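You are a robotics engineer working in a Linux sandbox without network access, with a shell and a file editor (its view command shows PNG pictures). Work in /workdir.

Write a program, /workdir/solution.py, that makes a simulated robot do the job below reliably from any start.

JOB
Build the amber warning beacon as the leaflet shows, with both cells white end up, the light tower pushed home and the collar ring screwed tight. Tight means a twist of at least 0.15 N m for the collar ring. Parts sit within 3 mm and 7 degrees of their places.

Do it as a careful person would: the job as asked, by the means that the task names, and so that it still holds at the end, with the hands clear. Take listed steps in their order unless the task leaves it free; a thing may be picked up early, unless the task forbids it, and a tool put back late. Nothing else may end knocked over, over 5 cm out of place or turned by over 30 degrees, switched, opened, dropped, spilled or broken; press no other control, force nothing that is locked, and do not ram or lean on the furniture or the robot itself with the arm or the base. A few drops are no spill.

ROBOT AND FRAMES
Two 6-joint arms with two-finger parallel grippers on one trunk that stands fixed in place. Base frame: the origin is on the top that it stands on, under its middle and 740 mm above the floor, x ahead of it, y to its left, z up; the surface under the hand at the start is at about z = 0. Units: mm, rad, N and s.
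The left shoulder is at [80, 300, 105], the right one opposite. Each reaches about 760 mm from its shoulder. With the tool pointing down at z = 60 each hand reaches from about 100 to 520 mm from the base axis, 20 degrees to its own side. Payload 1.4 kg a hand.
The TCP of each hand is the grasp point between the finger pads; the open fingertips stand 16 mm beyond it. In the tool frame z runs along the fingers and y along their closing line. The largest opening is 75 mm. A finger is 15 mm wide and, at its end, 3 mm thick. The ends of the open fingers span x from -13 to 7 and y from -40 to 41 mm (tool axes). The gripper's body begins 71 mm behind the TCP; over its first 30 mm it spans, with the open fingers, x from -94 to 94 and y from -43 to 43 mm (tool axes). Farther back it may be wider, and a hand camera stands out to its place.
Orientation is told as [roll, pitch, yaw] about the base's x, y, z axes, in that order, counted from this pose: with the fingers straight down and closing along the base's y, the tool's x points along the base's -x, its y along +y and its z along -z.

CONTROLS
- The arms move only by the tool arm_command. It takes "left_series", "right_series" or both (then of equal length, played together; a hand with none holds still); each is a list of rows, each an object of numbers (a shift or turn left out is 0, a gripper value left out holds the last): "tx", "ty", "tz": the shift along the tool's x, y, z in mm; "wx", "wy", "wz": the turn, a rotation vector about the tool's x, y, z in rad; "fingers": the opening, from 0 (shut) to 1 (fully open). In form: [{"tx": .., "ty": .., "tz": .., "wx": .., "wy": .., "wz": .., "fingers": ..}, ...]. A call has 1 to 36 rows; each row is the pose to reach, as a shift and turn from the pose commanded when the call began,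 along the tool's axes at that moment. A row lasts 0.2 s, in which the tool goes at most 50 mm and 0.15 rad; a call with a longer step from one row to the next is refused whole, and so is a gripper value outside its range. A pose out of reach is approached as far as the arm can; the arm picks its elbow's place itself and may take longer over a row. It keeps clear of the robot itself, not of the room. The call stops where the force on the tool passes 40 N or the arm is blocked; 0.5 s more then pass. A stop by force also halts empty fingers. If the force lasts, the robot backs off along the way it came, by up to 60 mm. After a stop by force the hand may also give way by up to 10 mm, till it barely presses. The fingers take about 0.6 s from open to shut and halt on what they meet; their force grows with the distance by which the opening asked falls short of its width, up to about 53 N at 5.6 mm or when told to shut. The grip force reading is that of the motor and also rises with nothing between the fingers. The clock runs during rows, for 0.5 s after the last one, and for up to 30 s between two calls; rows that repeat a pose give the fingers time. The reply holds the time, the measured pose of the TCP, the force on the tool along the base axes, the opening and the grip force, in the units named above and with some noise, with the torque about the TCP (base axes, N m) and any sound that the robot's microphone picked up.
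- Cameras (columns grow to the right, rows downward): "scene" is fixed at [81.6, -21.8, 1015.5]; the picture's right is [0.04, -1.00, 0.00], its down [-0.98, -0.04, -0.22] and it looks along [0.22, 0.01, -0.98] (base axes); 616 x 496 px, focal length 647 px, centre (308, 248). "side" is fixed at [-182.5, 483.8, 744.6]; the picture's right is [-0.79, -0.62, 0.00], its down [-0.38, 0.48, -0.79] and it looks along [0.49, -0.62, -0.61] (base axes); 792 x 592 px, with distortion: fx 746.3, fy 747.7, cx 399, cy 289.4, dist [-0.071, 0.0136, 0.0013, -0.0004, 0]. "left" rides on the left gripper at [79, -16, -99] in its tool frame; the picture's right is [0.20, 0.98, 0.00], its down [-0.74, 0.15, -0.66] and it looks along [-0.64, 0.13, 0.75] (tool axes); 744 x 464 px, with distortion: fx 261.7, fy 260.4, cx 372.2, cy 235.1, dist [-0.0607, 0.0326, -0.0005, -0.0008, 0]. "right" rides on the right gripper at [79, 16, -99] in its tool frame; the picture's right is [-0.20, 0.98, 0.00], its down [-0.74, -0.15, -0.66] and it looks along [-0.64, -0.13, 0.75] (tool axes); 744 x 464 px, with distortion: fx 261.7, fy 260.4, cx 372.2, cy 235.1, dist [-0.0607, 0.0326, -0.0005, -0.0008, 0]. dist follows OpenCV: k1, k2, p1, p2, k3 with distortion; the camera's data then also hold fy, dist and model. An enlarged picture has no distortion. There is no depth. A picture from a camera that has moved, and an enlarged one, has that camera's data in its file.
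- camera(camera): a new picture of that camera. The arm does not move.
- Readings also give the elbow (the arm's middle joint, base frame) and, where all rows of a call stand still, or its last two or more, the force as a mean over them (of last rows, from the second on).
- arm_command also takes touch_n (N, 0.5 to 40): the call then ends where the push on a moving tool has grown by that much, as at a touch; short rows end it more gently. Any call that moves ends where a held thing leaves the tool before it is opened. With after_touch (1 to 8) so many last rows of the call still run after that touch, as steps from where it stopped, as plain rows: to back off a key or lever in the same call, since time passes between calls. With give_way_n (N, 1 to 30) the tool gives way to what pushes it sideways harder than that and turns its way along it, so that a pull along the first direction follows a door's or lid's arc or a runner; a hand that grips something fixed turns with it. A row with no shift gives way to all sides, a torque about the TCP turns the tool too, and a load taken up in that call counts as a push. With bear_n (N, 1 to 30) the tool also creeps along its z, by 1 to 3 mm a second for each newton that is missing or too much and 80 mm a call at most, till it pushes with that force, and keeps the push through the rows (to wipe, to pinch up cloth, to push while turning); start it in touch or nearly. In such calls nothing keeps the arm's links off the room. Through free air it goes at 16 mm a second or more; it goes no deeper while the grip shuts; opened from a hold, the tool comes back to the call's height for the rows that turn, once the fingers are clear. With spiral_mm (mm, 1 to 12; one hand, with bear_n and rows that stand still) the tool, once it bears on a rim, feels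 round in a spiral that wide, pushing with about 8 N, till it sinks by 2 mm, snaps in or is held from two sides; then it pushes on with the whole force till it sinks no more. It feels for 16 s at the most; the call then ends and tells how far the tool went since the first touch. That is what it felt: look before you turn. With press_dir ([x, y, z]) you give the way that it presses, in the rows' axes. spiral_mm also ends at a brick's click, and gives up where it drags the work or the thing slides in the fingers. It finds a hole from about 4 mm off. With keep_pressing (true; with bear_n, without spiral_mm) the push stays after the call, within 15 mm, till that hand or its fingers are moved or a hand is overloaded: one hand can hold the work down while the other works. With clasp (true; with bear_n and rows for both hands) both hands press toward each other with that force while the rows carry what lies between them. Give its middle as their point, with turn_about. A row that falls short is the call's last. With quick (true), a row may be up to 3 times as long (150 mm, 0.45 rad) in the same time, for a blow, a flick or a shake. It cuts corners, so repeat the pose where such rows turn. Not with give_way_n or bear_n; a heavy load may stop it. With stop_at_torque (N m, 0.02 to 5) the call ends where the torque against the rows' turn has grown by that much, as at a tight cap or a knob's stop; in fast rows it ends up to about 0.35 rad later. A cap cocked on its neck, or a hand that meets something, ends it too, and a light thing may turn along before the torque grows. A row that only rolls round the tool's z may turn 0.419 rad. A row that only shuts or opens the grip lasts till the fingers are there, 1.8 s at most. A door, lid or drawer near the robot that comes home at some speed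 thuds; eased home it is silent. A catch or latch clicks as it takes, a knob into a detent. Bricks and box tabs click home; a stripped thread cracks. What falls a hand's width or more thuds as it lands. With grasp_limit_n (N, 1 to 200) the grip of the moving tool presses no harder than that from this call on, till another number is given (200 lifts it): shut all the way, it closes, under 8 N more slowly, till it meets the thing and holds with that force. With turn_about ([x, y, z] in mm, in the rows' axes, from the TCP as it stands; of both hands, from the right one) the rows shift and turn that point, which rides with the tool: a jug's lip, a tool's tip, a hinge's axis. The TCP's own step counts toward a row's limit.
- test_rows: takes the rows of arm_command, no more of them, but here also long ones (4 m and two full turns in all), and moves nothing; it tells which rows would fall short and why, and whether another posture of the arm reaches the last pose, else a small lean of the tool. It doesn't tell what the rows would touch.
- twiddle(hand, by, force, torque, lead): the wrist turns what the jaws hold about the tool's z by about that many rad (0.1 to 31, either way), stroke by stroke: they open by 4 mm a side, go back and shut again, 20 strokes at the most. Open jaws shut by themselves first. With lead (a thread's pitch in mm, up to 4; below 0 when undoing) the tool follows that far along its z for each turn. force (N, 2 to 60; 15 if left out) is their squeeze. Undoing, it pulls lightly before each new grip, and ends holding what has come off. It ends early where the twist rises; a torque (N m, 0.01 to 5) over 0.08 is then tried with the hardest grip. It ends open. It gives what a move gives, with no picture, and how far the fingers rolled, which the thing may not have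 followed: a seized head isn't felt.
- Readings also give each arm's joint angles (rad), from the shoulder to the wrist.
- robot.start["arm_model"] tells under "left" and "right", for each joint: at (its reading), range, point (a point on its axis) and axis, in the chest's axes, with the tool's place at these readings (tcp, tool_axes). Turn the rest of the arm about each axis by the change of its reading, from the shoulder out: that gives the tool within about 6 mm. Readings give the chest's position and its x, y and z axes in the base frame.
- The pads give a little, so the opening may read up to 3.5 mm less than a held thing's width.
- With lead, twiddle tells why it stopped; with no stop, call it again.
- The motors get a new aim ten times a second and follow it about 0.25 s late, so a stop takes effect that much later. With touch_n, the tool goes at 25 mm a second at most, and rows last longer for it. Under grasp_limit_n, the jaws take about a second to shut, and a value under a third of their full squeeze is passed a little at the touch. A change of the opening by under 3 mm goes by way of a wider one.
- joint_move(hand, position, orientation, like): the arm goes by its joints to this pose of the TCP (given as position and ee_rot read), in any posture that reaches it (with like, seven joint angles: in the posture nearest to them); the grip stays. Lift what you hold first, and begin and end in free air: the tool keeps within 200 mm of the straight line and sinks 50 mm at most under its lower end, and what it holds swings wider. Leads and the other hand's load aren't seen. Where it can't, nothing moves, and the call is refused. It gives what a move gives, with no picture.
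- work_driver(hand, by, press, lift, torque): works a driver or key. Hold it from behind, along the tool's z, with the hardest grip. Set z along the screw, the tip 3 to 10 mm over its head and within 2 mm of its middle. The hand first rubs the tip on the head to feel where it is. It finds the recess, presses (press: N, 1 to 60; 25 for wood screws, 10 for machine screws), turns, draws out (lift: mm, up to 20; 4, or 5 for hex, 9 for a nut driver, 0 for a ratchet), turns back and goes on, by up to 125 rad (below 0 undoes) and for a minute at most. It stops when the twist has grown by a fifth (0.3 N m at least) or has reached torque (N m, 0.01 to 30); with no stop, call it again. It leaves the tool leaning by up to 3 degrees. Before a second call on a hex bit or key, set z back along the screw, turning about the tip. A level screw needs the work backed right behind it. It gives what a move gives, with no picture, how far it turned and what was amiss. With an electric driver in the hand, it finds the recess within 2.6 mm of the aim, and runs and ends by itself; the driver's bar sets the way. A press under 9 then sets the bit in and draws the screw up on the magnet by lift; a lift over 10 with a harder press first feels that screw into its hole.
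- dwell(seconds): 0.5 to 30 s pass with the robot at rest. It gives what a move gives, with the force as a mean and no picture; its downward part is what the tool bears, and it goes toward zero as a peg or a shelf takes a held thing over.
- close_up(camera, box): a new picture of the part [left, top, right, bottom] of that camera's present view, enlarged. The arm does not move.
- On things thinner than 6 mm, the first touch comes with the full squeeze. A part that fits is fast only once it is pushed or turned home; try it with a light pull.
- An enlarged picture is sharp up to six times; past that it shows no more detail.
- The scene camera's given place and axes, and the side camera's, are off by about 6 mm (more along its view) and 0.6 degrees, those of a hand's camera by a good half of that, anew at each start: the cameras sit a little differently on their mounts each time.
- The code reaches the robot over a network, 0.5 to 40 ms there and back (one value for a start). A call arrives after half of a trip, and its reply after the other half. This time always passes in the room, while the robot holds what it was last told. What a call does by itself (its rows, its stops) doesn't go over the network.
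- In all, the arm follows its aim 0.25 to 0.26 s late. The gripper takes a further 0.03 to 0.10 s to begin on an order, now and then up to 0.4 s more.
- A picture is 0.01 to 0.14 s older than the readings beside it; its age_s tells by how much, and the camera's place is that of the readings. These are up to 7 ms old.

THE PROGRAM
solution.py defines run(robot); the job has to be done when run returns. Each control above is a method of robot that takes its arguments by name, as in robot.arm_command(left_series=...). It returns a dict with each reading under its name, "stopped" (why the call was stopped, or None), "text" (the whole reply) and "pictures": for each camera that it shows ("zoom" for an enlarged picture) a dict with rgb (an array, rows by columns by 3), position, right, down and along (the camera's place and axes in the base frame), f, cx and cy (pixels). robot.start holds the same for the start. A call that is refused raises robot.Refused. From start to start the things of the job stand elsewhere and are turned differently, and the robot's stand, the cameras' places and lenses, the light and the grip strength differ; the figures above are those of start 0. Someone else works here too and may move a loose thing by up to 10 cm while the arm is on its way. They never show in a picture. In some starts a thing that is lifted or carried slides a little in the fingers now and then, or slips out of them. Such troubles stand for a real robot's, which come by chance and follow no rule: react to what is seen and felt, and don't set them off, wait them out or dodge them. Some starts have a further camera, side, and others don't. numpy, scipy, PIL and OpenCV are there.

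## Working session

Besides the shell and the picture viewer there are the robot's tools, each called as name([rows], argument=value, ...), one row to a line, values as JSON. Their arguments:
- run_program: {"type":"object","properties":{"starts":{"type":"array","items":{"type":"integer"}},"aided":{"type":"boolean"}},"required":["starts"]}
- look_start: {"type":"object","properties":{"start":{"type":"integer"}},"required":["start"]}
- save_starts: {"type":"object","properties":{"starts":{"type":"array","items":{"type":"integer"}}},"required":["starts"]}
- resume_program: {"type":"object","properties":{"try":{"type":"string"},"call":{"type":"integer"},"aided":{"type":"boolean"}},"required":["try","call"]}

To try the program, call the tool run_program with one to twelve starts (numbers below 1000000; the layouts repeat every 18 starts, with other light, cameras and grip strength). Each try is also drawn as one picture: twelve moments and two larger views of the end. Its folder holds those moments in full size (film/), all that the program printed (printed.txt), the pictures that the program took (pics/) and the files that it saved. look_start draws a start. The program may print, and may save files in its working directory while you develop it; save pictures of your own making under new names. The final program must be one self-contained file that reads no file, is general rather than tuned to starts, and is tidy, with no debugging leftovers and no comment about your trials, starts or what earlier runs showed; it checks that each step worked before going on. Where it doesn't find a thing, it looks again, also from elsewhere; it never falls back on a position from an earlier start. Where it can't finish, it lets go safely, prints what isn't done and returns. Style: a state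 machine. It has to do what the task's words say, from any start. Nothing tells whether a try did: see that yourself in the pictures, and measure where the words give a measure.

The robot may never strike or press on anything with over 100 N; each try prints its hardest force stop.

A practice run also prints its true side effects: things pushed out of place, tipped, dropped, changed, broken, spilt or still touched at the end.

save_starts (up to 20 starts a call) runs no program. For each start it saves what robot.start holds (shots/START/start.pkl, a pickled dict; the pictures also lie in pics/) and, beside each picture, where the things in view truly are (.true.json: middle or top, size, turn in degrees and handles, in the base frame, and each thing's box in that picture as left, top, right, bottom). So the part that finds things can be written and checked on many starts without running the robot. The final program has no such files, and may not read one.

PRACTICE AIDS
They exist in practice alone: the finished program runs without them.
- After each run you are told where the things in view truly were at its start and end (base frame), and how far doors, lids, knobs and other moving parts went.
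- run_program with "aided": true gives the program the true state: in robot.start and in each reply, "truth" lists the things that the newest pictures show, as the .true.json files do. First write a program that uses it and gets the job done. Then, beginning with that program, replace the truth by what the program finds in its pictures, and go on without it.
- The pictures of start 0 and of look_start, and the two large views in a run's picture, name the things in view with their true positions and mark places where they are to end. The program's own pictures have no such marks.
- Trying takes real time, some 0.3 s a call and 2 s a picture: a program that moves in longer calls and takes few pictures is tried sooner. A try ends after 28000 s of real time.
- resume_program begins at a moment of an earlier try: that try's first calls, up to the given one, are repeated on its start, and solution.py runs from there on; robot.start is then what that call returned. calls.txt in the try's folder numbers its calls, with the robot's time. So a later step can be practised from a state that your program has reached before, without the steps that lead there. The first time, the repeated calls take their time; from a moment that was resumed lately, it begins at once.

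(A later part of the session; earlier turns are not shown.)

```bash
cd /workdir && cat src/50_plan.py
```

```text
# ---------------------------------------------------------------- choosing grasps and places

class Handling:
    """How a kind of part is taken and put in: its width, the height of the fingertips above its foot (`lying`: along
    it), how much wider the fingers open to take it and to leave it, and their force. On the way down it is lined up
    at the heights `stops` above its seat, it could catch on a rim at `entry`, and it is let go at one of `releases`."""

    def __init__(self, width, tips, spare, clear, force, stops=(), entry=None, releases=(0,), lying=None):
        self.width, self.tips, self.spare, self.clear, self.force = width, tips, spare, clear, force
        self.stops, self.entry, self.releases, self.lying = stops, entry, releases, lying


HANDLING = {
    "base": Handling(54.6, 22.0, 20, 20, 25),
    "cell": Handling(15.0, 18.0, 16, 4.5, 20, (26, 18), NECK_TOP - WELL_FLOOR, (3, 7, 10), lying=19.5),
    "board": Handling(12.0, 4.6, 16, 5, 20, (20, 11), POST_TIP - POST_SHOULDER),
    "tower": Handling(13.0, 14.0, 16, 5, 30, (20, 11), BLADE_LENGTH, (3,), lying=10.5),
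    "seal": Handling(49.7, -8.0, 14, 11, 0, (68, 26, 11), None, (8.2,)),
    "lens": Handling(44.0, 22.0, 20, 12, 15, (62, 24, 7), 3.3, lying=42.0),
    "collar": Handling(58.5, 8.0, 16, 13, 20, (72, 44, 14), 10, (1,)),
}
TIP_EDGE, TIP_HALF = np.array([1.15, 0, FINGERTIP]), 5.85
YAWS, HOVER = np.arange(24) * 15 * DEG, 25.0


class Grasp:
    """A pose of the tool in a part's frame. Grasps of one `family` lead to the same choice of poses at the seat."""

    def __init__(self, part, tip, yaw, pitch, width, cost, family):
        turn = rot(UP * yaw) @ rot([0, pitch, 0]) @ TOOL_DOWN
        tool = frame(tip + UP * TIP_HALF * abs(np.sin(pitch)) - turn @ TIP_EDGE, turn)
        self.local, self.width, self.family = inverse(part.pose) @ tool, width, family
        self.cost = cost + 12 * max(abs(self.local[2, 1]) - 0.05, 0)
        handling = HANDLING[part.kind]
        self.opening = min(width + (handling.clear if part.parent else handling.spare), FULL_OPENING)
        self.rise = max(part.points[:, 2].max() - tip[2], 0) + 14


def grasps(part):
    handling, pose = HANDLING[part.kind], part.pose
    if part.lying:
        footward = np.arctan2(-pose[1, 2], -pose[0, 2])
        tip = apply(pose, UP * handling.lying) * [1, 1, 0] + UP * max(pose[2, 3] - 5.0, 1.8)
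        return [Grasp(part, tip, footward + back * np.pi, pitch * DEG, handling.width,
                      abs(pitch - (35 if back else -35)) / 30 + 1.5 * back, (back, pitch))
                for back in (0, 1) for pitch in (-35, -30, -24, -12, 0, 12, 24, 30, 35)]
    tip, pitches = pose[:3, 3] + UP * handling.tips, (0, -12, -24, -35, 15)
    if part.soft:
        tip[2] = max(tip[2], 1.3 + max(floor for floor in (-9, 0, HOLDER_TOP, 44.5) if floor < max(pose[2, 3], 0) + 3))
    if part.kind in ("board", "tower"):
        widths = (12.0, 17.0) if part.kind == "board" else (13.0, 13.0)
        return [Grasp(part, tip, yaw_of(pose) + k * np.pi / 2, pitch * DEG, widths[k % 2], abs(pitch) / 25, (k, pitch))
                for k in range(4) for pitch in pitches]
    return [Grasp(part, tip, yaw_of(pose) + yaw, pitch * DEG, handling.width, abs(pitch) / 25,
                  (yaw, pitch) if part.shape.period else pitch) for yaw in YAWS for pitch in pitches]


def bearing(part):
    """How a held part sits in the tool frame. A soft one that has slid along one finger will right itself."""
    if not part.soft:
        return part.local
    return frame(part.local[:3, 3], rot(np.cross(part.local[:3, 2], unit(part.local[:3, 2] * [1, 0, 1]))) @ part.local[:3, :3])


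class Plan:
    """An arm takes a part by `grasp` and puts it at `seat` on the base, or else down at `spot` on the table."""

    def __init__(self, arm, grasp, seat=None, release=0.0, spot=None):
        self.arm, self.grasp, self.seat, self.release, self.spot = arm, grasp, seat, release, spot


class Planner:
    def __init__(self, world):
        self.world, self.arms, self.base = world, world.arms, world.base
        self.shunned = []

    def strain(self, arm, tool, opening, gap, load=None, skip=()):
        """How awkward a pose of the tool is; infinite where it is out of reach or nearer than `gap` to anything.
        Postures near those in which something went wrong count as more awkward."""
        q = arm.joints_for(tool, 3 * DEG)
        if q is None or lowest(self.world.hand(arm, q, opening)) < 1.2:
            return np.inf
        room = self.world.room(arm, q, opening, load, skip)
        if room < gap:
            return np.inf
        return (2 * max(0, 1 - arm.slack(q) / (20 * DEG)) ** 2 + 2 * max(0, 1 - room / (4 * gap)) ** 2
                + 0.15 * abs(q[5]) + 0.15 * abs(q[4])
                + sum(np.exp(-norm(q - failed) ** 2 / 0.1) for other, failed in self.shunned if other is arm))

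    def pick_cost(self, arm, part, pose, grasp):
        tool, gap = pose @ grasp.local, 0.5 if part.parent else 3.0
        skip = [part, self.world.holder] if part.soft and pose[2, 3] > 10 else [part]
        cost = grasp.cost + self.strain(arm, tool, grasp.opening, gap, skip=skip)
        if cost < np.inf:
            cost += 0.3 * self.strain(arm, shifted(tool, UP * grasp.rise), grasp.opening, 1.5 * gap, skip=skip)
        return cost

    def seats(self, part):
        """Where a part may go, in the base's frame."""
        fitted = [other for other in self.world.parts if other.fitted]
        if part.kind == "cell":
            taken = [other.local[0, 3] for other in fitted if other.kind == "cell"]
            places = [(x, 0, WELL_FLOOR) for x in (-WELL_X, WELL_X) if all(abs(x - other) > 5 for other in taken)]
        else:
            places = [(0, 0, SEAT_HEIGHTS[part.kind])]
        return [upright(place, yaw) for place in places for yaw in ((0, np.pi) if part.shape.period else YAWS)]

    def best_seat(self, arm, part, local, width, enough=0.0, gap=1.0):
        """The cost, seat and height of release that suit a part held with the tool at `local`."""
        handling, best = HANDLING[part.kind], (np.inf, None, None)
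        opening = min(width + handling.clear, FULL_OPENING)
        for seat, (rank, release) in itertools.product(self.seats(part), enumerate(handling.releases)):
            tool = self.base.pose @ seat @ local
            cost = 0.5 * rank
            if cost < best[0]:
                cost += self.strain(arm, shifted(tool, UP * release), opening, gap, skip=[part])
            if cost < best[0]:
                cost += 0.3 * self.strain(arm, shifted(tool, UP * handling.stops[0]), opening, 2 * gap, skip=[part])
            if cost < best[0]:
                best = cost, seat, release
            if best[0] < enough:
                break
        return best

    def picks(self, part, arms):
        """The best way of taking a part for each arm and family of grasps, as (cost, arm, grasp), best first."""
        best = {}
        for arm, grasp in itertools.product(arms, grasps(part)):
            cost = self.pick_cost(arm, part, part.pose, grasp) + arm.handicap
            if cost < best.get((arm, grasp.family), [np.inf])[0]:
                best[arm, grasp.family] = cost, arm, grasp
        return sorted(best.values(), key=first)

    def direct(self, part):
        """The best plan that takes a part from where it is to its seat, if there is one."""
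        best = np.inf, None
        for cost, arm, grasp in self.picks(part, self.arms):
            if cost < best[0]:
                more, seat, release = self.best_seat(arm, part, grasp.local, grasp.width)
                if cost + more < best[0]:
                    best = cost + more, Plan(arm, grasp, seat, release)
        return best

    def spots(self, part, ideal):
        """Free places on the table, those nearest to `ideal` first."""
        reach = np.linalg.norm(part.points[:, :2] - part.pose[:2, 3], axis=1).max()
        places = np.array([(x, y, 2.0) for x in range(130, 421, 15) for y in range(-480, 121, 15)], float)
        for thing in self.world.fixtures + self.world.obstacles + self.world.parts:
            if not carried_by(thing, [part]):
                places = places[thing.shape.distance(apply(inverse(thing.pose), places)) > reach + thing.margin + 20]
        return places[np.argsort(np.linalg.norm(places[:, :2] - ideal[:2], axis=1))] * [1, 1, 0]

    def moved(self, part, place, turn):
        """The pose of a part when it is turned and set down at another place on the table."""
        height = part.pose[2, 3] if part.lying else 0.0
        return frame(place + UP * height, rot(UP * turn) @ part.pose[:3, :3])

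    def finals(self, part, within=0.0):
        """The grasps by which a part can be put on its seat, as (cost, arm, grasp): the best, and all within so much."""
        options = [(grasp.cost + arm.handicap, arm, grasp) for arm, grasp in itertools.product(self.arms, grasps(part))]
        seat_costs, found, best = {}, [], np.inf
        for cost, arm, grasp in sorted(options, key=first):
            if cost > best + within:
                break
            if (arm, grasp.family) not in seat_costs:
                seat_costs[arm, grasp.family] = self.best_seat(arm, part, grasp.local, grasp.width, enough=0.5)[0]
            found.append((cost + seat_costs[arm, grasp.family], arm, grasp))
            best = min(best, found[-1][0])
        return sorted((item for item in found if item[0] < min(best + within + 1e-6, np.inf)), key=first)

    def carry(self, part, picks, pose, limit):
        """The best of these picks by which a part can also be set down at `pose`, as a plan."""
        costs = [(cost + self.pick_cost(arm, part, pose, grasp) - grasp.cost, arm, grasp) for cost, arm, grasp in picks]
        cost, arm, grasp = min(costs, key=first, default=(np.inf, None, None))
        return Plan(arm, grasp, spot=pose) if cost < np.inf and cost < picks[0][0] + limit else None

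    def staged(self, part):
        """A plan that sets a part down where and how it can be taken straight to its seat, if there is one."""
        finals, picks = self.finals(part, 0.3), self.picks(part, self.arms)[:4]
        finals = finals[::max(1, len(finals) // 6)]
        for limit in (0.8, 2.0, 6.0) if finals and picks else ():
            foot = finals[0][1].foot
            ideal = foot + unit((part.pose[:3, 3] - foot) * [1, 1, 0]) * 310
            for place, turn in itertools.product(self.spots(part, ideal)[:120:4], sorted(wrapped(YAWS), key=abs)):
                pose = self.moved(part, place, turn)
                if any(self.pick_cost(arm, part, pose, grasp) < grasp.cost + limit for _, arm, grasp in finals):
                    plan = self.carry(part, picks, pose, limit)
                    if plan:
                        return plan
        return None

    def aside(self, arm, part):
        """A free place at which the held part can be laid down, or else be let go as it is, close to the table."""
        spots = self.spots(part, arm.foot + unit((part.middle - arm.foot) * [1, 1, 0]) * 300)[:160:8]
        as_held, opening = shifted(part.pose, -UP * part.points[:, 2].min()), min(arm.opening + 12, FULL_OPENING)
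        postures = [posture for posture in POSTURES[part.kind] if posture[2, 3] < 10] + [as_held]
        for posture, drop, place, yaw in itertools.product(postures, (0, 4, 10), spots, YAWS):
            spot = shifted(posed(part.shape, posture, place, yaw), UP * drop)
            if all(self.strain(arm, shifted(spot, UP * height) @ inverse(part.local), opening, 3, skip=[part]) < 2
                   for height in (0, HOVER)):
                return spot
        raise Setback(f"no place to lay the {part.kind} down")

    def astride(self, yaw, tips, base=None):
        """The tool pointing down along the beacon's axis, with the fingertips at this height."""
        turn, base = rot(UP * yaw) @ TOOL_DOWN, self.base.pose if base is None else base
        return frame(apply(base, UP * tips) - turn @ TIP_EDGE, turn)

    def outward(self, arm):
        return float(np.arctan2(*(self.base.pose[:3, 3] - arm.foot)[1::-1]))

    def free_yaws(self, arm):
        """The longest run of yaws, in clockwise order, through which the hand can turn astride the beacon."""
        yaws = self.outward(arm) + np.arange(120, -121, -6) * DEG
        runs = itertools.groupby(yaws, lambda yaw: self.strain(arm, self.astride(yaw, 45), 72, 8, skip=[self.base]) < np.inf)
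        return max((list(run) for free, run in runs if free), key=len, default=[])

    def stroke(self, arm):
        yaws = self.free_yaws(arm)
        if len(yaws) < 12:
            raise Setback("no room to turn the hand about the beacon")
        return yaws

    def site_cost(self, pose, parts, limit=np.inf):
        """How awkward it is to fit these parts with the base at this pose."""
        base, mark = self.base, self.base.mark
        base.mark = Landmark(pose, NUDGED)
        strokes = len(self.free_yaws(self.arms[0]))
        total = 4 * max(0, 1 - strokes / 34) if strokes > 15 else np.inf
        for part in sorted(parts, key=lambda part: not part.lying):
            if total < limit:
                total += min(map(first, self.finals(part)), default=np.inf)
        base.mark = mark
        return total

    def site(self, parts):
        """A plan that sets the base where these parts are easier to fit; None if it stands well enough."""
        base, picks = self.base, self.picks(self.base, self.arms)
        best = self.site_cost(base.pose, parts) - 1.2, None
        if not picks or best[0] < 0.4 * len(parts) - 1.2:
            return None
        foot, here = self.arms[0].foot, base.pose[:3, 3] * [1, 1, 0]
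        ideal = foot + unit((here - foot) * [1, 1, 0]) * 285
        for place, side in itertools.product([here, *self.spots(base, ideal)[:240:6]], (-30 * DEG, 30 * DEG)):
            turn = wrapped(np.arctan2(*(place - foot)[1::-1]) + side - yaw_of(base.pose), np.pi)
            pose, effort = self.moved(base, place, turn), norm(place - here) / 300
            cost = effort + self.site_cost(pose, parts, best[0] - effort)
            plan = self.carry(base, picks[:12], pose, 2.0) if cost < best[0] else None
            if plan:
                best = cost, plan
        return best[1]

    def viewpoints(self, arm, part, yaws=(0, -0.7, 0.7, -1.4, 1.4)):
        """Poses of the tool from which the hand's camera sees a part well, the best first."""
        target = part.middle + UP * self.world.top(part)
        outward = np.arctan2(*(target - arm.foot)[1::-1])
        for gap, yaw, pitch in itertools.product((40, 60, 85), yaws, (0, -18, -35, -50)):
            turn = rot(UP * (outward + yaw)) @ rot([0, pitch * DEG, 0]) @ TOOL_DOWN
            tool = frame(target - turn @ [12, 0, FINGERTIP + gap], turn)
            if self.strain(arm, tool, FULL_OPENING, 12) < 3:
                yield tool
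```

```bash
cd /workdir && cat src/70_job.py src/30_arm.py
```

```text
# ---------------------------------------------------------------- the job

EASY, PATIENCE, STAMINA = 2.8, 6, 30


class Job:
    """The state machine. Each state is a method that gives the next one; `decide` picks the step that is due."""

    def __init__(self, robot):
        self.hands = Hands(Link(robot))
        self.world, self.planner, self.base = self.hands.world, self.hands.planner, self.hands.base
        self.survey = Survey(self.hands.link, self.world)
        self.screwing = Screwing(self.hands, self.world.arms[0])
        self.sited = self.tight = False
        self.placed, self.setback, self.tries = None, None, 0
        self.visits, self.setbacks, self.stagings = (collections.Counter() for _ in range(3))

    def run(self):
        state = self.begin
        while state is not None:
            stage = len(self.waiting), state.__name__
            self.visits[stage] += 1
            if self.setbacks[stage] >= PATIENCE or (self.visits[stage] > STAMINA and state != self.decide):
                state = self.finish
            try:
                state = state()
            except Setback as setback:
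                print(f"{state.__name__}: {setback}")
                self.setback, state = setback, self.recover
                self.setbacks[stage] += 1

    @property
    def waiting(self):
        """The parts that are still to be fitted, in the leaflet's order."""
        return [part for part in self.world.parts if part.kind in SEAT_HEIGHTS and not part.fitted]

    @property
    def due(self):
        """The part whose turn it is; of the two cells, one that is at hand."""
        alike = [part for part in self.waiting if part.kind == self.waiting[0].kind]
        return min(alike, key=lambda part: (part.lost, part.parent is None), default=None)

    @property
    def holding(self):
        return next((arm for arm in self.world.arms if arm.held), None)

    def begin(self):
        for arm in self.world.arms:
            arm.find_fingers()
        return self.decide

    def decide(self):
        due, arm = self.due, self.holding
        if arm and not self.base.lost:
            return self.fit if arm.held is due and self.tries < 2 and not self.base.rough else self.set_aside
        if not arm and any(part.rough and not part.lost for part in self.world.parts):
            return self.measure
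        if self.base.lost or (due and due.lost):
            return self.search
        if self.placed:
            return self.check
        if due is None:
            return self.finish if self.tight else self.screw
        return self.fetch if self.sited else self.site

    def search(self):
        self.survey.locate()
        for part in (self.base, self.due):
            if part and part.lost:
                self.survey.refuted.clear()
                raise Setback(f"the {part.kind} is nowhere to be seen")
        return self.decide

    def measure(self):
        """Looks from close by at one of the things that have only been seen from afar."""
        hand = self.world.arms[0].pose[:3, 3]
        part = min((part for part in self.world.parts if part.rough and not part.lost),
                   key=lambda part: (part is not self.base, norm(part.middle - hand)))
        try:
            self.hands.inspect(part)
        except Missing:
            if part is not self.world.holder:
                self.survey.refuted.append((part.kind, part.middle))
                raise
            part.margin = 0.9 * ROUGH[0]
        return self.decide

    def site(self):
        """Sets the base where the hand can fit every part and turn the collar."""
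        plan = None if self.world.part("tower").fitted else self.planner.site([p for p in self.waiting if not p.lost])
        if plan is None or self.carry_out(plan, self.base):
            self.sited = True
        return self.decide

    def fetch(self):
        """Takes the part that is due; if it cannot go to its seat as it lies, it is laid down better first."""
        part = self.due
        cost, plan = self.planner.direct(part)
        if cost > EASY and (plan is None or self.stagings[part] < 1):
            plan = self.planner.staged(part) or plan
        if plan is None or self.stagings[part] > PATIENCE:
            self.sited = False
            raise Setback(f"no way to take the {part.kind} to its place")
        if self.carry_out(plan, part) and plan.spot is not None:
            self.stagings[part] += 1
        return self.decide

    def carry_out(self, plan, part):
        """Takes a part as planned, and lays it down if the plan says so. An arm is calibrated before its first use."""
        if not plan.arm.calibrated:
            self.hands.calibrate(plan.arm, part)
            return False
        self.tries = 0
        self.survey.refuted.clear()
        self.hands.pick(plan.arm, part, plan.grasp)
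        if plan.spot is not None:
            self.hands.put_down(plan.arm, plan.spot)
        return True

    def set_aside(self):
        arm = self.holding
        self.sited &= arm.held is not self.base
        self.hands.put_down(arm, self.planner.aside(arm, arm.held))
        return self.decide

    def fit(self):
        hands, arm = self.hands, self.holding
        part = arm.held
        self.tries += 1
        cost, part.seat, release = self.planner.best_seat(arm, part, inverse(bearing(part)), arm.opening, gap=0.4)
        if cost == np.inf:
            return self.set_aside
        hands.insert(arm, part, release)
        home = part.kind != "tower" or hands.press_home(arm, part.pose)
        if part.kind == "collar":
            hands.set_on_thread(arm, part)
        hands.release(arm, HANDLING[part.kind].clear)
        part.ride(self.base, self.base.pose @ part.seat)
        self.placed = part
        if part.kind == "seal":
            hands.centre_seal(self.world.arms[0])
        else:
            hands.withdraw(arm)
        return self.check if home else self.press

    def press(self):
        self.hands.press_on(self.world.arms[0], self.placed)
        return self.check

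    def check(self):
        """Looks whether the part that was put in sits in its place. If it does not, the tower is pressed once
        more, and any other part is taken again as it is."""
        part = self.placed
        base, pose = self.hands.inspect(self.base, part)
        error = twist_to(base @ part.seat, pose)
        part.fitted = norm(error[:2]) < 2.2 and abs(error[2]) < 2.2 and norm(error[3:5]) < 5 * DEG
        if part.kind == "tower" and not part.fitted:
            return self.press
        self.placed = None
        if not part.fitted:
            part.local = inverse(base) @ pose
            raise Setback(f"the {part.kind} does not sit in its place")
        self.planner.shunned.clear()
        return self.decide

    def screw(self):
        if not self.screwing.run_down():
            if self.screwing.turned > 10 * np.pi:
                raise Setback("the collar does not take the thread")
            self.screwing.height()
            return self.decide
        if self.screwing.height() > COLLAR_HOME + 2.5:
            self.screwing.back_off()
            raise Setback("the collar binds before it is home")
        return self.tighten

    def tighten(self):
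        twist = self.screwing.tighten()
        self.tight = twist > TIGHT and abs(self.screwing.height() - COLLAR_HOME) < 2.5
        if twist > 2 * SNUG and not self.tight:
            raise Setback("the collar is not tight yet")
        return self.decide

    def recover(self):
        """Takes stock after a setback: what has left the hand, what has gone missing; then the hand is drawn clear."""
        arm, missing, self.setback = self.holding, getattr(self.setback, "part", None), None
        self.planner.shunned += [(arm, arm.joints) for arm in self.world.arms]
        if arm and not self.hands.holds(arm):
            self.dropped(arm, arm.held)
        elif missing and not carried_by(missing, self.world.arms):
            self.miss(missing)
        for arm in self.world.arms:
            self.hands.withdraw(arm)
        return self.decide

    def dropped(self, arm, part):
        """A part has left the hand. It is looked for in its seat if it was over that, or else on the table below."""
        self.hands.release(arm, HANDLING[part.kind].width + 4 - arm.opening)
        if part.seat is not None and norm(part.middle - self.base.middle) < 20:
            part.ride(self.base, self.base.pose @ part.seat)
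            self.placed = part
        else:
            part.rest(posed(part.shape, POSTURES[part.kind][0], part.middle, yaw_of(part.pose)), ROUGH)
            self.sited &= part is not self.base

    def miss(self, part):
        """A part was not seen where it should be. First it is given a closer look, then it is searched for."""
        if part.fitted:
            part.fitted, self.placed = False, part
            return
        lost = part.rough or part.parent is not None
        part.rest(part.pose, ROUGH)
        part.lost = lost
        self.sited &= part is not self.base
        self.placed = None if part is self.placed else self.placed

    def finish(self):
        """Lays down what is still held, takes the hands away, and tells how the job stands."""
        for step in (self.set_aside, self.recover, self.set_aside, self.recover, self.retreat):
            try:
                if self.holding or step == self.retreat:
                    step()
            except Setback as setback:
                print(setback)
        undone = [f"fitting the {part.kind}" for part in self.waiting] + ["tightening the collar"] * (not self.tight)
        print("Not done: " + ", ".join(undone) if undone else "The beacon is built.")

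    def retreat(self):
        for arm in self.world.arms:
            self.hands.withdraw(arm)
        arm = self.world.arms[0]
        self.world.travel(arm, max((arm.lookout(*lookout) for lookout in LOOKOUTS),
                                   key=lambda q: self.world.room(arm, q, FULL_OPENING)))


def run(robot):
    Job(robot).run()
# ---------------------------------------------------------------- the arms

TOOL_DOWN = np.diag([-1.0, 1.0, -1.0])
UPPER_ARM, FOREARM, WRIST, HAND = 264.0, np.array([-60.0, 0, 245.0]), 74.0, np.array([44.0, 0, 166.2])
FULL_OPENING, FINGERTIP, MAX_ROWS, NO_LIMIT, MAX_LAG = 75.0, 16.0, 36, 200, 0.03
STIFFNESS = np.array([80.0, 80.0, 80.0, 10.0, 10.0, 10.0])
# Along a finger: z, the x of its slanting back edge, and its thickness. Its straight front edge is at x = 7.
FINGER_Z = np.array([-76, -62, -52, -45, -33, -10, 16.0])
FINGER_BACK = np.array([-96, -94, -64, -56, -45, -27.5, -4.7])
FINGER_THICKNESS = np.array([27, 27, 24.5, 21.6, 16.7, 7.3, 2.9])
PEDESTAL = Tube(48, 0, 140)
# How far an arm may be off: six joint zeros, a shift and turn of its foot, a shift and turn of its tool.
ARM_ERRORS = np.r_[[3 * DEG] * 6, [15.0] * 3, [1.2 * DEG] * 3, [1.5] * 3, [0.4 * DEG] * 3]


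class Fingers:
    """Both fingers at one opening, as a solid in the tool frame, grown by `margin`."""

    def __init__(self, opening, margin):
        self.opening, self.margin = opening, margin

    def distance(self, points):
        x, y, z = points[..., 0], np.abs(points[..., 1]) - self.opening / 2, points[..., 2]
        return np.max([x - 7, np.interp(z, FINGER_Z, FINGER_BACK) - x, -y, y - np.interp(z, FINGER_Z, FINGER_THICKNESS),
                       z - FINGERTIP], 0) - self.margin


def finger_shape(opening):
    edges = []
    for k in (-1, 1):
        def at(x, y, z):
            return x, k * (opening / 2 + y), z
        edges += [Line(at(7, 3.22, 14), at(7.2, 7.32, -9.5), "dark", (0, -k, 0)),
                  Line(at(7.2, 8.15, -12.5), at(7.5, 21.6, -45), "dark", (0, -k, 0)),
                  Line(at(5.5, 0, 15.7), at(-3.2, 0, 15.7), "dark", -UP), Line(at(7, 1, 16), at(7, 1.8, 16), "dark", -UP),
                  Line(at(-6.2, 0, 14.3), at(-31, 0.86, -14), "dark", (1, 0, -0.5))]
    return Shape(edges, [Fingers(opening, -1.5)], np.pi)


@functools.lru_cache(None)
def hand_spheres(opening, side):
    """The gripper and its camera as rows of x, y, z and radius in the tool frame."""
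    rows = []
    for z, k in itertools.product((16, 13, 10, 6, 2, -3, -10, -18, -26, -35, -45, -54, -62), (-1, 1)):
        back, thickness = np.interp(z, FINGER_Z, FINGER_BACK), np.interp(z, FINGER_Z, FINGER_THICKNESS)
        for x in np.linspace(back, 7, 2 + int((7 - back) / (3.0 if z > 0 else 9.0))):
            rows += [(x, k * (opening / 2 + y), z, 0) for y in (0, thickness)]
    wide = max(opening / 2 + 13, 30)
    rows += [(x, y, -85, 15) for x in np.linspace(-83, 0, 5) for y in np.linspace(-wide, wide, 5)]
    rows += [(-50, 0, -120, 44), (-44, 0, -160, 38), (87, 17 if side == "right" else -17, -108, 21)]
    rows += [(x, 0, -122, 16) for x in (5, 30, 55)]
    return np.array(rows, float)


def cross_matrix(v):
    return np.array([[0, -v[2], v[1]], [v[2], 0, -v[0]], [-v[1], v[0], 0]])


class Arm:
    """One arm. Joint angles are as read; poses are true ones, as far as `errors` is calibrated."""

    def __init__(self, link, side):
        self.link, self.side = link, side
        start = link.reply
        model = start["arm_model"][side]
        self.foot = np.array(start["chest position"]) + [*model["point"][0][:2], 0]
        self.limits = np.array(model["range"])[[0, 1, 3, 4, 5, 6]]
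        self.limits[4] -= np.pi / 2
        if side == "left":
            self.limits[0] = -self.limits[0, ::-1]
        self.errors = np.zeros(18)
        self.command, self.lag = self.reading, np.zeros(6)
        self.home = self.idle = self.joints
        self.picture = start["pictures"][side]
        self.mount = self.given_mount = inverse(self.reading) @ camera_pose(self.picture)
        self.held, self.calibrated, self.mount_fixes = None, False, []

    @property
    def reading(self):
        roll, pitch, yaw = self.link.reply[self.side + "_ee_rot"]
        turn = rot([0, 0, yaw]) @ rot([0, pitch, 0]) @ rot([roll, 0, 0])
        return frame(self.link.reply[self.side + "_position"], turn @ TOOL_DOWN)

    @property
    def joints(self):
        return self.solve(self.reading, strict=False)

    @property
    def opening(self):
        return self.link.reply[self.side + "_width"]

    @property
    def grip_force(self):
        return self.link.reply[self.side + "_gripper_force"]

    @property
    def pose(self):
        return self.pose_at(self.joints)

    @property
    def camera(self):
        return self.pose @ self.mount

    @property
    def handicap(self):
        """What it adds to the cost of a plan to use this arm."""
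        return 0.0 if self.calibrated else 3.0

    def outline(self, q):
        """The arm at these joint angles, in a few spheres."""
        hand = hand_spheres(FULL_OPENING, self.side)[::4]
        return np.vstack([np.c_[apply(self.pose_at(q), hand[:, :3]), hand[:, 3] + 5], self.link_spheres(q)])

    def lookout(self, swing, radius):
        """The joint angles at which the hand points down from well above the table."""
        return self.solve(upright(self.foot * [1, 1, 0], swing * DEG) @ frame([radius, 0, 150], TOOL_DOWN))

    def chain(self, q):
        """The ideal arm: its tool pose, and each joint's axis and a point on it."""
        x, y = np.eye(3)[:2]
        base = rot(UP * q[0])
        upper, fore, wrist = (base @ rot(y * angle) for angle in np.cumsum(q[1:4]))
        tool = wrist @ rot(x * q[4]) @ rot(UP * q[5])
        points = np.cumsum([self.foot, 20 * base[:, 0], UPPER_ARM * upper[:, 2], fore @ FOREARM, WRIST * wrist[:, 2],
                            0 * UP], 0)
        axes = np.array([UP, base[:, 1], base[:, 1], base[:, 1], wrist[:, 0], tool[:, 2]])
        return frame(points[5] + tool @ HAND, tool), axes, points

    def solve(self, pose, strict=True):
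        """The ideal arm's joints for a tool pose; None where it is out of reach, if strict."""
        wrist = pose[:3, 3] - pose[:3, :3] @ HAND - self.foot
        swing = np.arctan2(wrist[1], wrist[0])
        local = rot(-UP * swing) @ pose[:3, :3]
        pitch = np.arctan2(local[0, 2], local[2, 2])
        out, high = np.hypot(*wrist[:2]) - 20 - WRIST * np.sin(pitch), wrist[2] - WRIST * np.cos(pitch)
        fore = norm(FOREARM)
        cosine = (out ** 2 + high ** 2 - UPPER_ARM ** 2 - fore ** 2) / (2 * UPPER_ARM * fore)
        if strict and abs(cosine) > 0.93:
            return None
        bend = np.arccos(np.clip(cosine, -1, 1))
        shoulder = np.arctan2(out, high) - np.arctan2(fore * np.sin(bend), UPPER_ARM + fore * np.cos(bend))
        elbow = bend - np.arctan2(FOREARM[0], FOREARM[2])
        return np.array([swing, shoulder, elbow, wrapped(pitch - shoulder - elbow),
                         np.arcsin(np.clip(-local[1, 2], -1, 1)), np.arctan2(local[1, 0], local[1, 1])])

    def corrections(self):
        foot = nudged(frame(self.foot), self.errors[6:12]) @ frame(-self.foot)
        return foot, nudged(np.eye(4), self.errors[12:])

    def pose_at(self, q):
        foot, tool = self.corrections()
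        return foot @ self.chain(q + self.errors[:6])[0] @ tool

    def joints_for(self, pose, margin=0.0):
        """The readings at which the tool truly has this pose, or None where that is beyond the arm."""
        foot, tool = self.corrections()
        true = self.solve(inverse(foot) @ pose @ inverse(tool))
        if true is None:
            return None
        q = true - self.errors[:6]
        return q if min(self.slack(q), self.slack(true)) >= margin else None

    def slack(self, q):
        return min((q - self.limits[:, 0]).min(), (self.limits[:, 1] - q).min())

    def error_jacobian(self, q, point):
        """How a point that rides with the tool is shifted and turned by each of the arm's errors."""
        pose, axes, points = self.chain(q + self.errors[:6])
        blocks = [np.vstack([np.cross(axes, point - points).T, axes.T])]
        for turn, origin in ((np.eye(3), self.foot), (pose[:3, :3], pose[:3, 3])):
            blocks.append(np.block([[turn, -cross_matrix(point - origin) @ turn], [np.zeros((3, 3)), turn]]))
        return np.hstack(blocks)

    def link_spheres(self, q):
        """The upper arm, the elbow, the forearm and the wrist."""
        _, axes, points = self.chain(q + self.errors[:6])
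        points = apply(self.corrections()[0], points)
        centres = [*np.linspace(points[1], points[2], 6)[1:], *np.linspace(points[2], points[3], 6)[1:],
                   (points[3] + points[4]) / 2 - 40 * axes[4], points[4] - 20 * axes[4], points[4] - 58 * axes[4]]
        return np.c_[centres, [42] * 4 + [64] + [42] * 4 + [52] + [42] * 3]

    def own_gap(self, q, opening):
        """The gap between the hand and the arm's own foot and upper arm, if these joint angles were the true ones."""
        pose, _, points = self.chain(q)
        spheres = hand_spheres(round(opening), self.side)
        centres, upper = apply(pose, spheres[:, :3]), np.linspace(points[1], points[2], 6)[1:5]
        to_upper = np.linalg.norm(centres[:, None] - upper, axis=-1).min(1) - 34
        return float((np.minimum(to_upper, PEDESTAL.distance(centres - self.foot * [1, 1, 0])) - spheres[:, 3]).min())

    def effort(self, a, b, stride, swing):
        """How many rows it takes from one posture to another, at `stride` mm and `swing` rad a row."""
        poses = [self.chain(q)[0] for q in np.linspace(a, b, 5)]
        twists = np.array([twist_to(*pair) for pair in zip(poses, poses[1:])])
        return int(4 * max(np.linalg.norm(twists[:, :3], axis=1).max() / stride,
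                           np.linalg.norm(twists[:, 3:], axis=1).max() / swing)) + 1

    @property
    def aim(self):
        """The posture that the arm was last told to take."""
        return self.solve(self.command, strict=False) + self.lag

    def play(self, path, fingers=None, adapt=True, **options):
        """Runs through these joint angles, a row each if it can, and tells why it was stopped, if it was. With
        `adapt`, most of what the arm falls short by is made up for in the next call."""
        path = [q for a, b in zip([self.aim, *path], path) for q in np.linspace(a, b, self.effort(a, b, 46, 0.14) + 1)[1:]]
        for begin in range(0, len(path), MAX_ROWS):
            goals, rows = [self.chain(q - self.lag)[0] for q in path[begin:begin + MAX_ROWS]], []
            for goal in goals:
                step = inverse(self.command) @ goal
                rows.append(dict(zip(("tx", "ty", "tz", "wx", "wy", "wz"), map(float, (*step[:3, 3], *rotvec(step))))))
                if fingers is not None:
                    rows[-1]["fingers"] = float(np.clip(fingers / FULL_OPENING, 0, 1))
            reply = self.link.call("arm_command", **{self.side + "_series": rows}, **options)
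            fell_short = "out of reach" in reply["text"]
            self.command = self.reading if reply["stopped"] or fell_short else goals[-1]
            if reply["stopped"] or "leant on" in reply["text"]:
                return reply["stopped"] or "it leant on something"
            if fell_short and np.abs(self.joints - path[:begin + MAX_ROWS][-1]).max() > 0.04:
                return "it fell short"
        if adapt and not fell_short:
            self.lag = np.clip(self.lag + 0.6 * np.clip(self.joints - path[-1], -0.02, 0.02), -MAX_LAG, MAX_LAG)
        return None

    def sweep(self, waypoints, fingers=None):
        """Moves by the joints through these postures, at an easy pace."""
        path = [self.joints]
        for q in waypoints:
            path += list(np.linspace(path[-1], q, self.effort(path[-1], q, 30, 0.12) + 1)[1:])
        stopped = self.play(path[1:-1] + [path[-2] * 0.3 + path[-1] * 0.7, path[-1]], fingers)
        if stopped:
            raise Setback(f"the {self.side} arm did not get there: {stopped}")

    def straining(self, q, force, point, torque=0.0):
        """The aim at which the soft joints, held at `q`, push down on `point` and twist about the vertical."""
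        _, axes, points = self.chain(q + self.errors[:6])
        levers = apply(inverse(self.corrections()[0]), point) - points
        return q + (np.cross(axes, levers) @ UP * -force / 1000 + axes @ UP * torque) / STIFFNESS

    def push(self, pose, force, point, rows=3):
        """Aims for a pose and, on top of that, pushes down on `point` with `force`."""
        q = self.joints_for(pose)
        if q is None or self.play([self.straining(q, force, point)] * rows, adapt=False):
            raise Setback(f"the {self.side} hand could not push")

    def line(self, goal, step):
        """The postures along a straight way to a pose, `step` mm apart."""
        start = self.pose
        twist = twist_to(start, goal)
        count = int(max(norm(twist[:3]) / step, norm(twist[3:]) / 0.1)) + 1
        path = [self.joints_for(nudged(start, twist * (k + 1) / count)) for k in range(count)]
        if any(q is None for q in path):
            raise Setback(f"a pose is out of the {self.side} arm's reach")
        return path

    def glide(self, goal, step=12.0, tolerance=None, adapt=True):
        """Goes straight to a pose and, if a tolerance is given, corrects until it is that near. A soft thing that
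        gives in the fingers may be reported as lost; the next look tells whether it is."""
        for _ in range(6):
            stopped = self.play(self.line(goal, step), adapt=adapt)
            if stopped and not (self.held and self.held.soft and "left the tool" in stopped):
                raise Setback(f"the {self.side} hand did not get there: {stopped}")
            if not stopped and (tolerance is None or norm(twist_to(self.pose, goal)[:3]) < tolerance):
                return

    def stay(self, rows=1, fingers=None, **options):
        return self.play([self.aim] * rows, fingers, adapt=False, **options)

    def open_to(self, opening):
        """Sets the fingers to an opening and waits for them."""
        for _ in range(3):
            if abs(self.opening - opening) > 1.2:
                self.stay(1, opening, grasp_limit_n=NO_LIMIT)

    def rise(self, height, step=12.0):
        """Draws the hand straight up, by as much of `height` as the arm can."""
        for share in (1.0, 0.75, 0.5, 0.25):
            goal = shifted(self.pose, UP * height * share)
            if self.joints_for(goal, DEG) is not None:
                return self.glide(goal, step)

    def snap(self, points, pad):
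        """An enlarged picture of these points, with `pad` mm to spare around them."""
        wide = View(self.picture, self.camera)
        pixels, spare = wide.project(points), pad * wide.scale(points.mean(0))
        low, high = pixels.min(0) - spare, pixels.max(0) + spare
        size = wide.size * np.clip(((high - low) / wide.size).max(), 1 / 5.9, 1)
        corner = np.clip((low + high - size) / 2, 0, wide.size - size)
        return View(self.link.close_up(self.side, [*corner, *(corner + size)]), self.camera)

    def find_fingers(self):
        """Corrects the camera's place on the hand by where it sees the open fingers."""
        shape, pose = finger_shape(self.opening), self.pose
        view = self.snap(apply(pose, shape.cloud[shape.cloud[:, 2] > -16]), 8)
        spread = np.r_[[5.0] * 3, [0.006] * 3]
        result = fit(view, shape, search(view, shape, pose, 9, 1.0)[0][1], spread, 3.0)
        result = fit(view, shape, result.pose, spread, 1.0)
        if result.quality > 0.55:
            self.mount_fixes.append(twist_to(self.given_mount, inverse(result.pose) @ self.camera))
            self.mount = nudged(self.given_mount, np.median(self.mount_fixes, 0))


class Link:
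    """The way to the robot; keeps the newest readings."""

    def __init__(self, robot):
        self.robot, self.reply, self.sounds = robot, robot.start, []

    def call(self, control, **arguments):
        try:
            reply = getattr(self.robot, control)(**arguments)
        except self.robot.Refused as refusal:
            raise Setback(f"the robot refused a call: {refusal}") from refusal
        self.reply = {**self.reply, **reply}
        self.sounds += [line for line in reply["text"].splitlines() if line.startswith("heard")]
        return reply

    def close_up(self, camera, box):
        return self.call("close_up", camera=camera, box=[int(edge) for edge in box])["pictures"]["zoom"]

    def camera(self, camera):
        return self.call("camera", camera=camera)["pictures"][camera]
```

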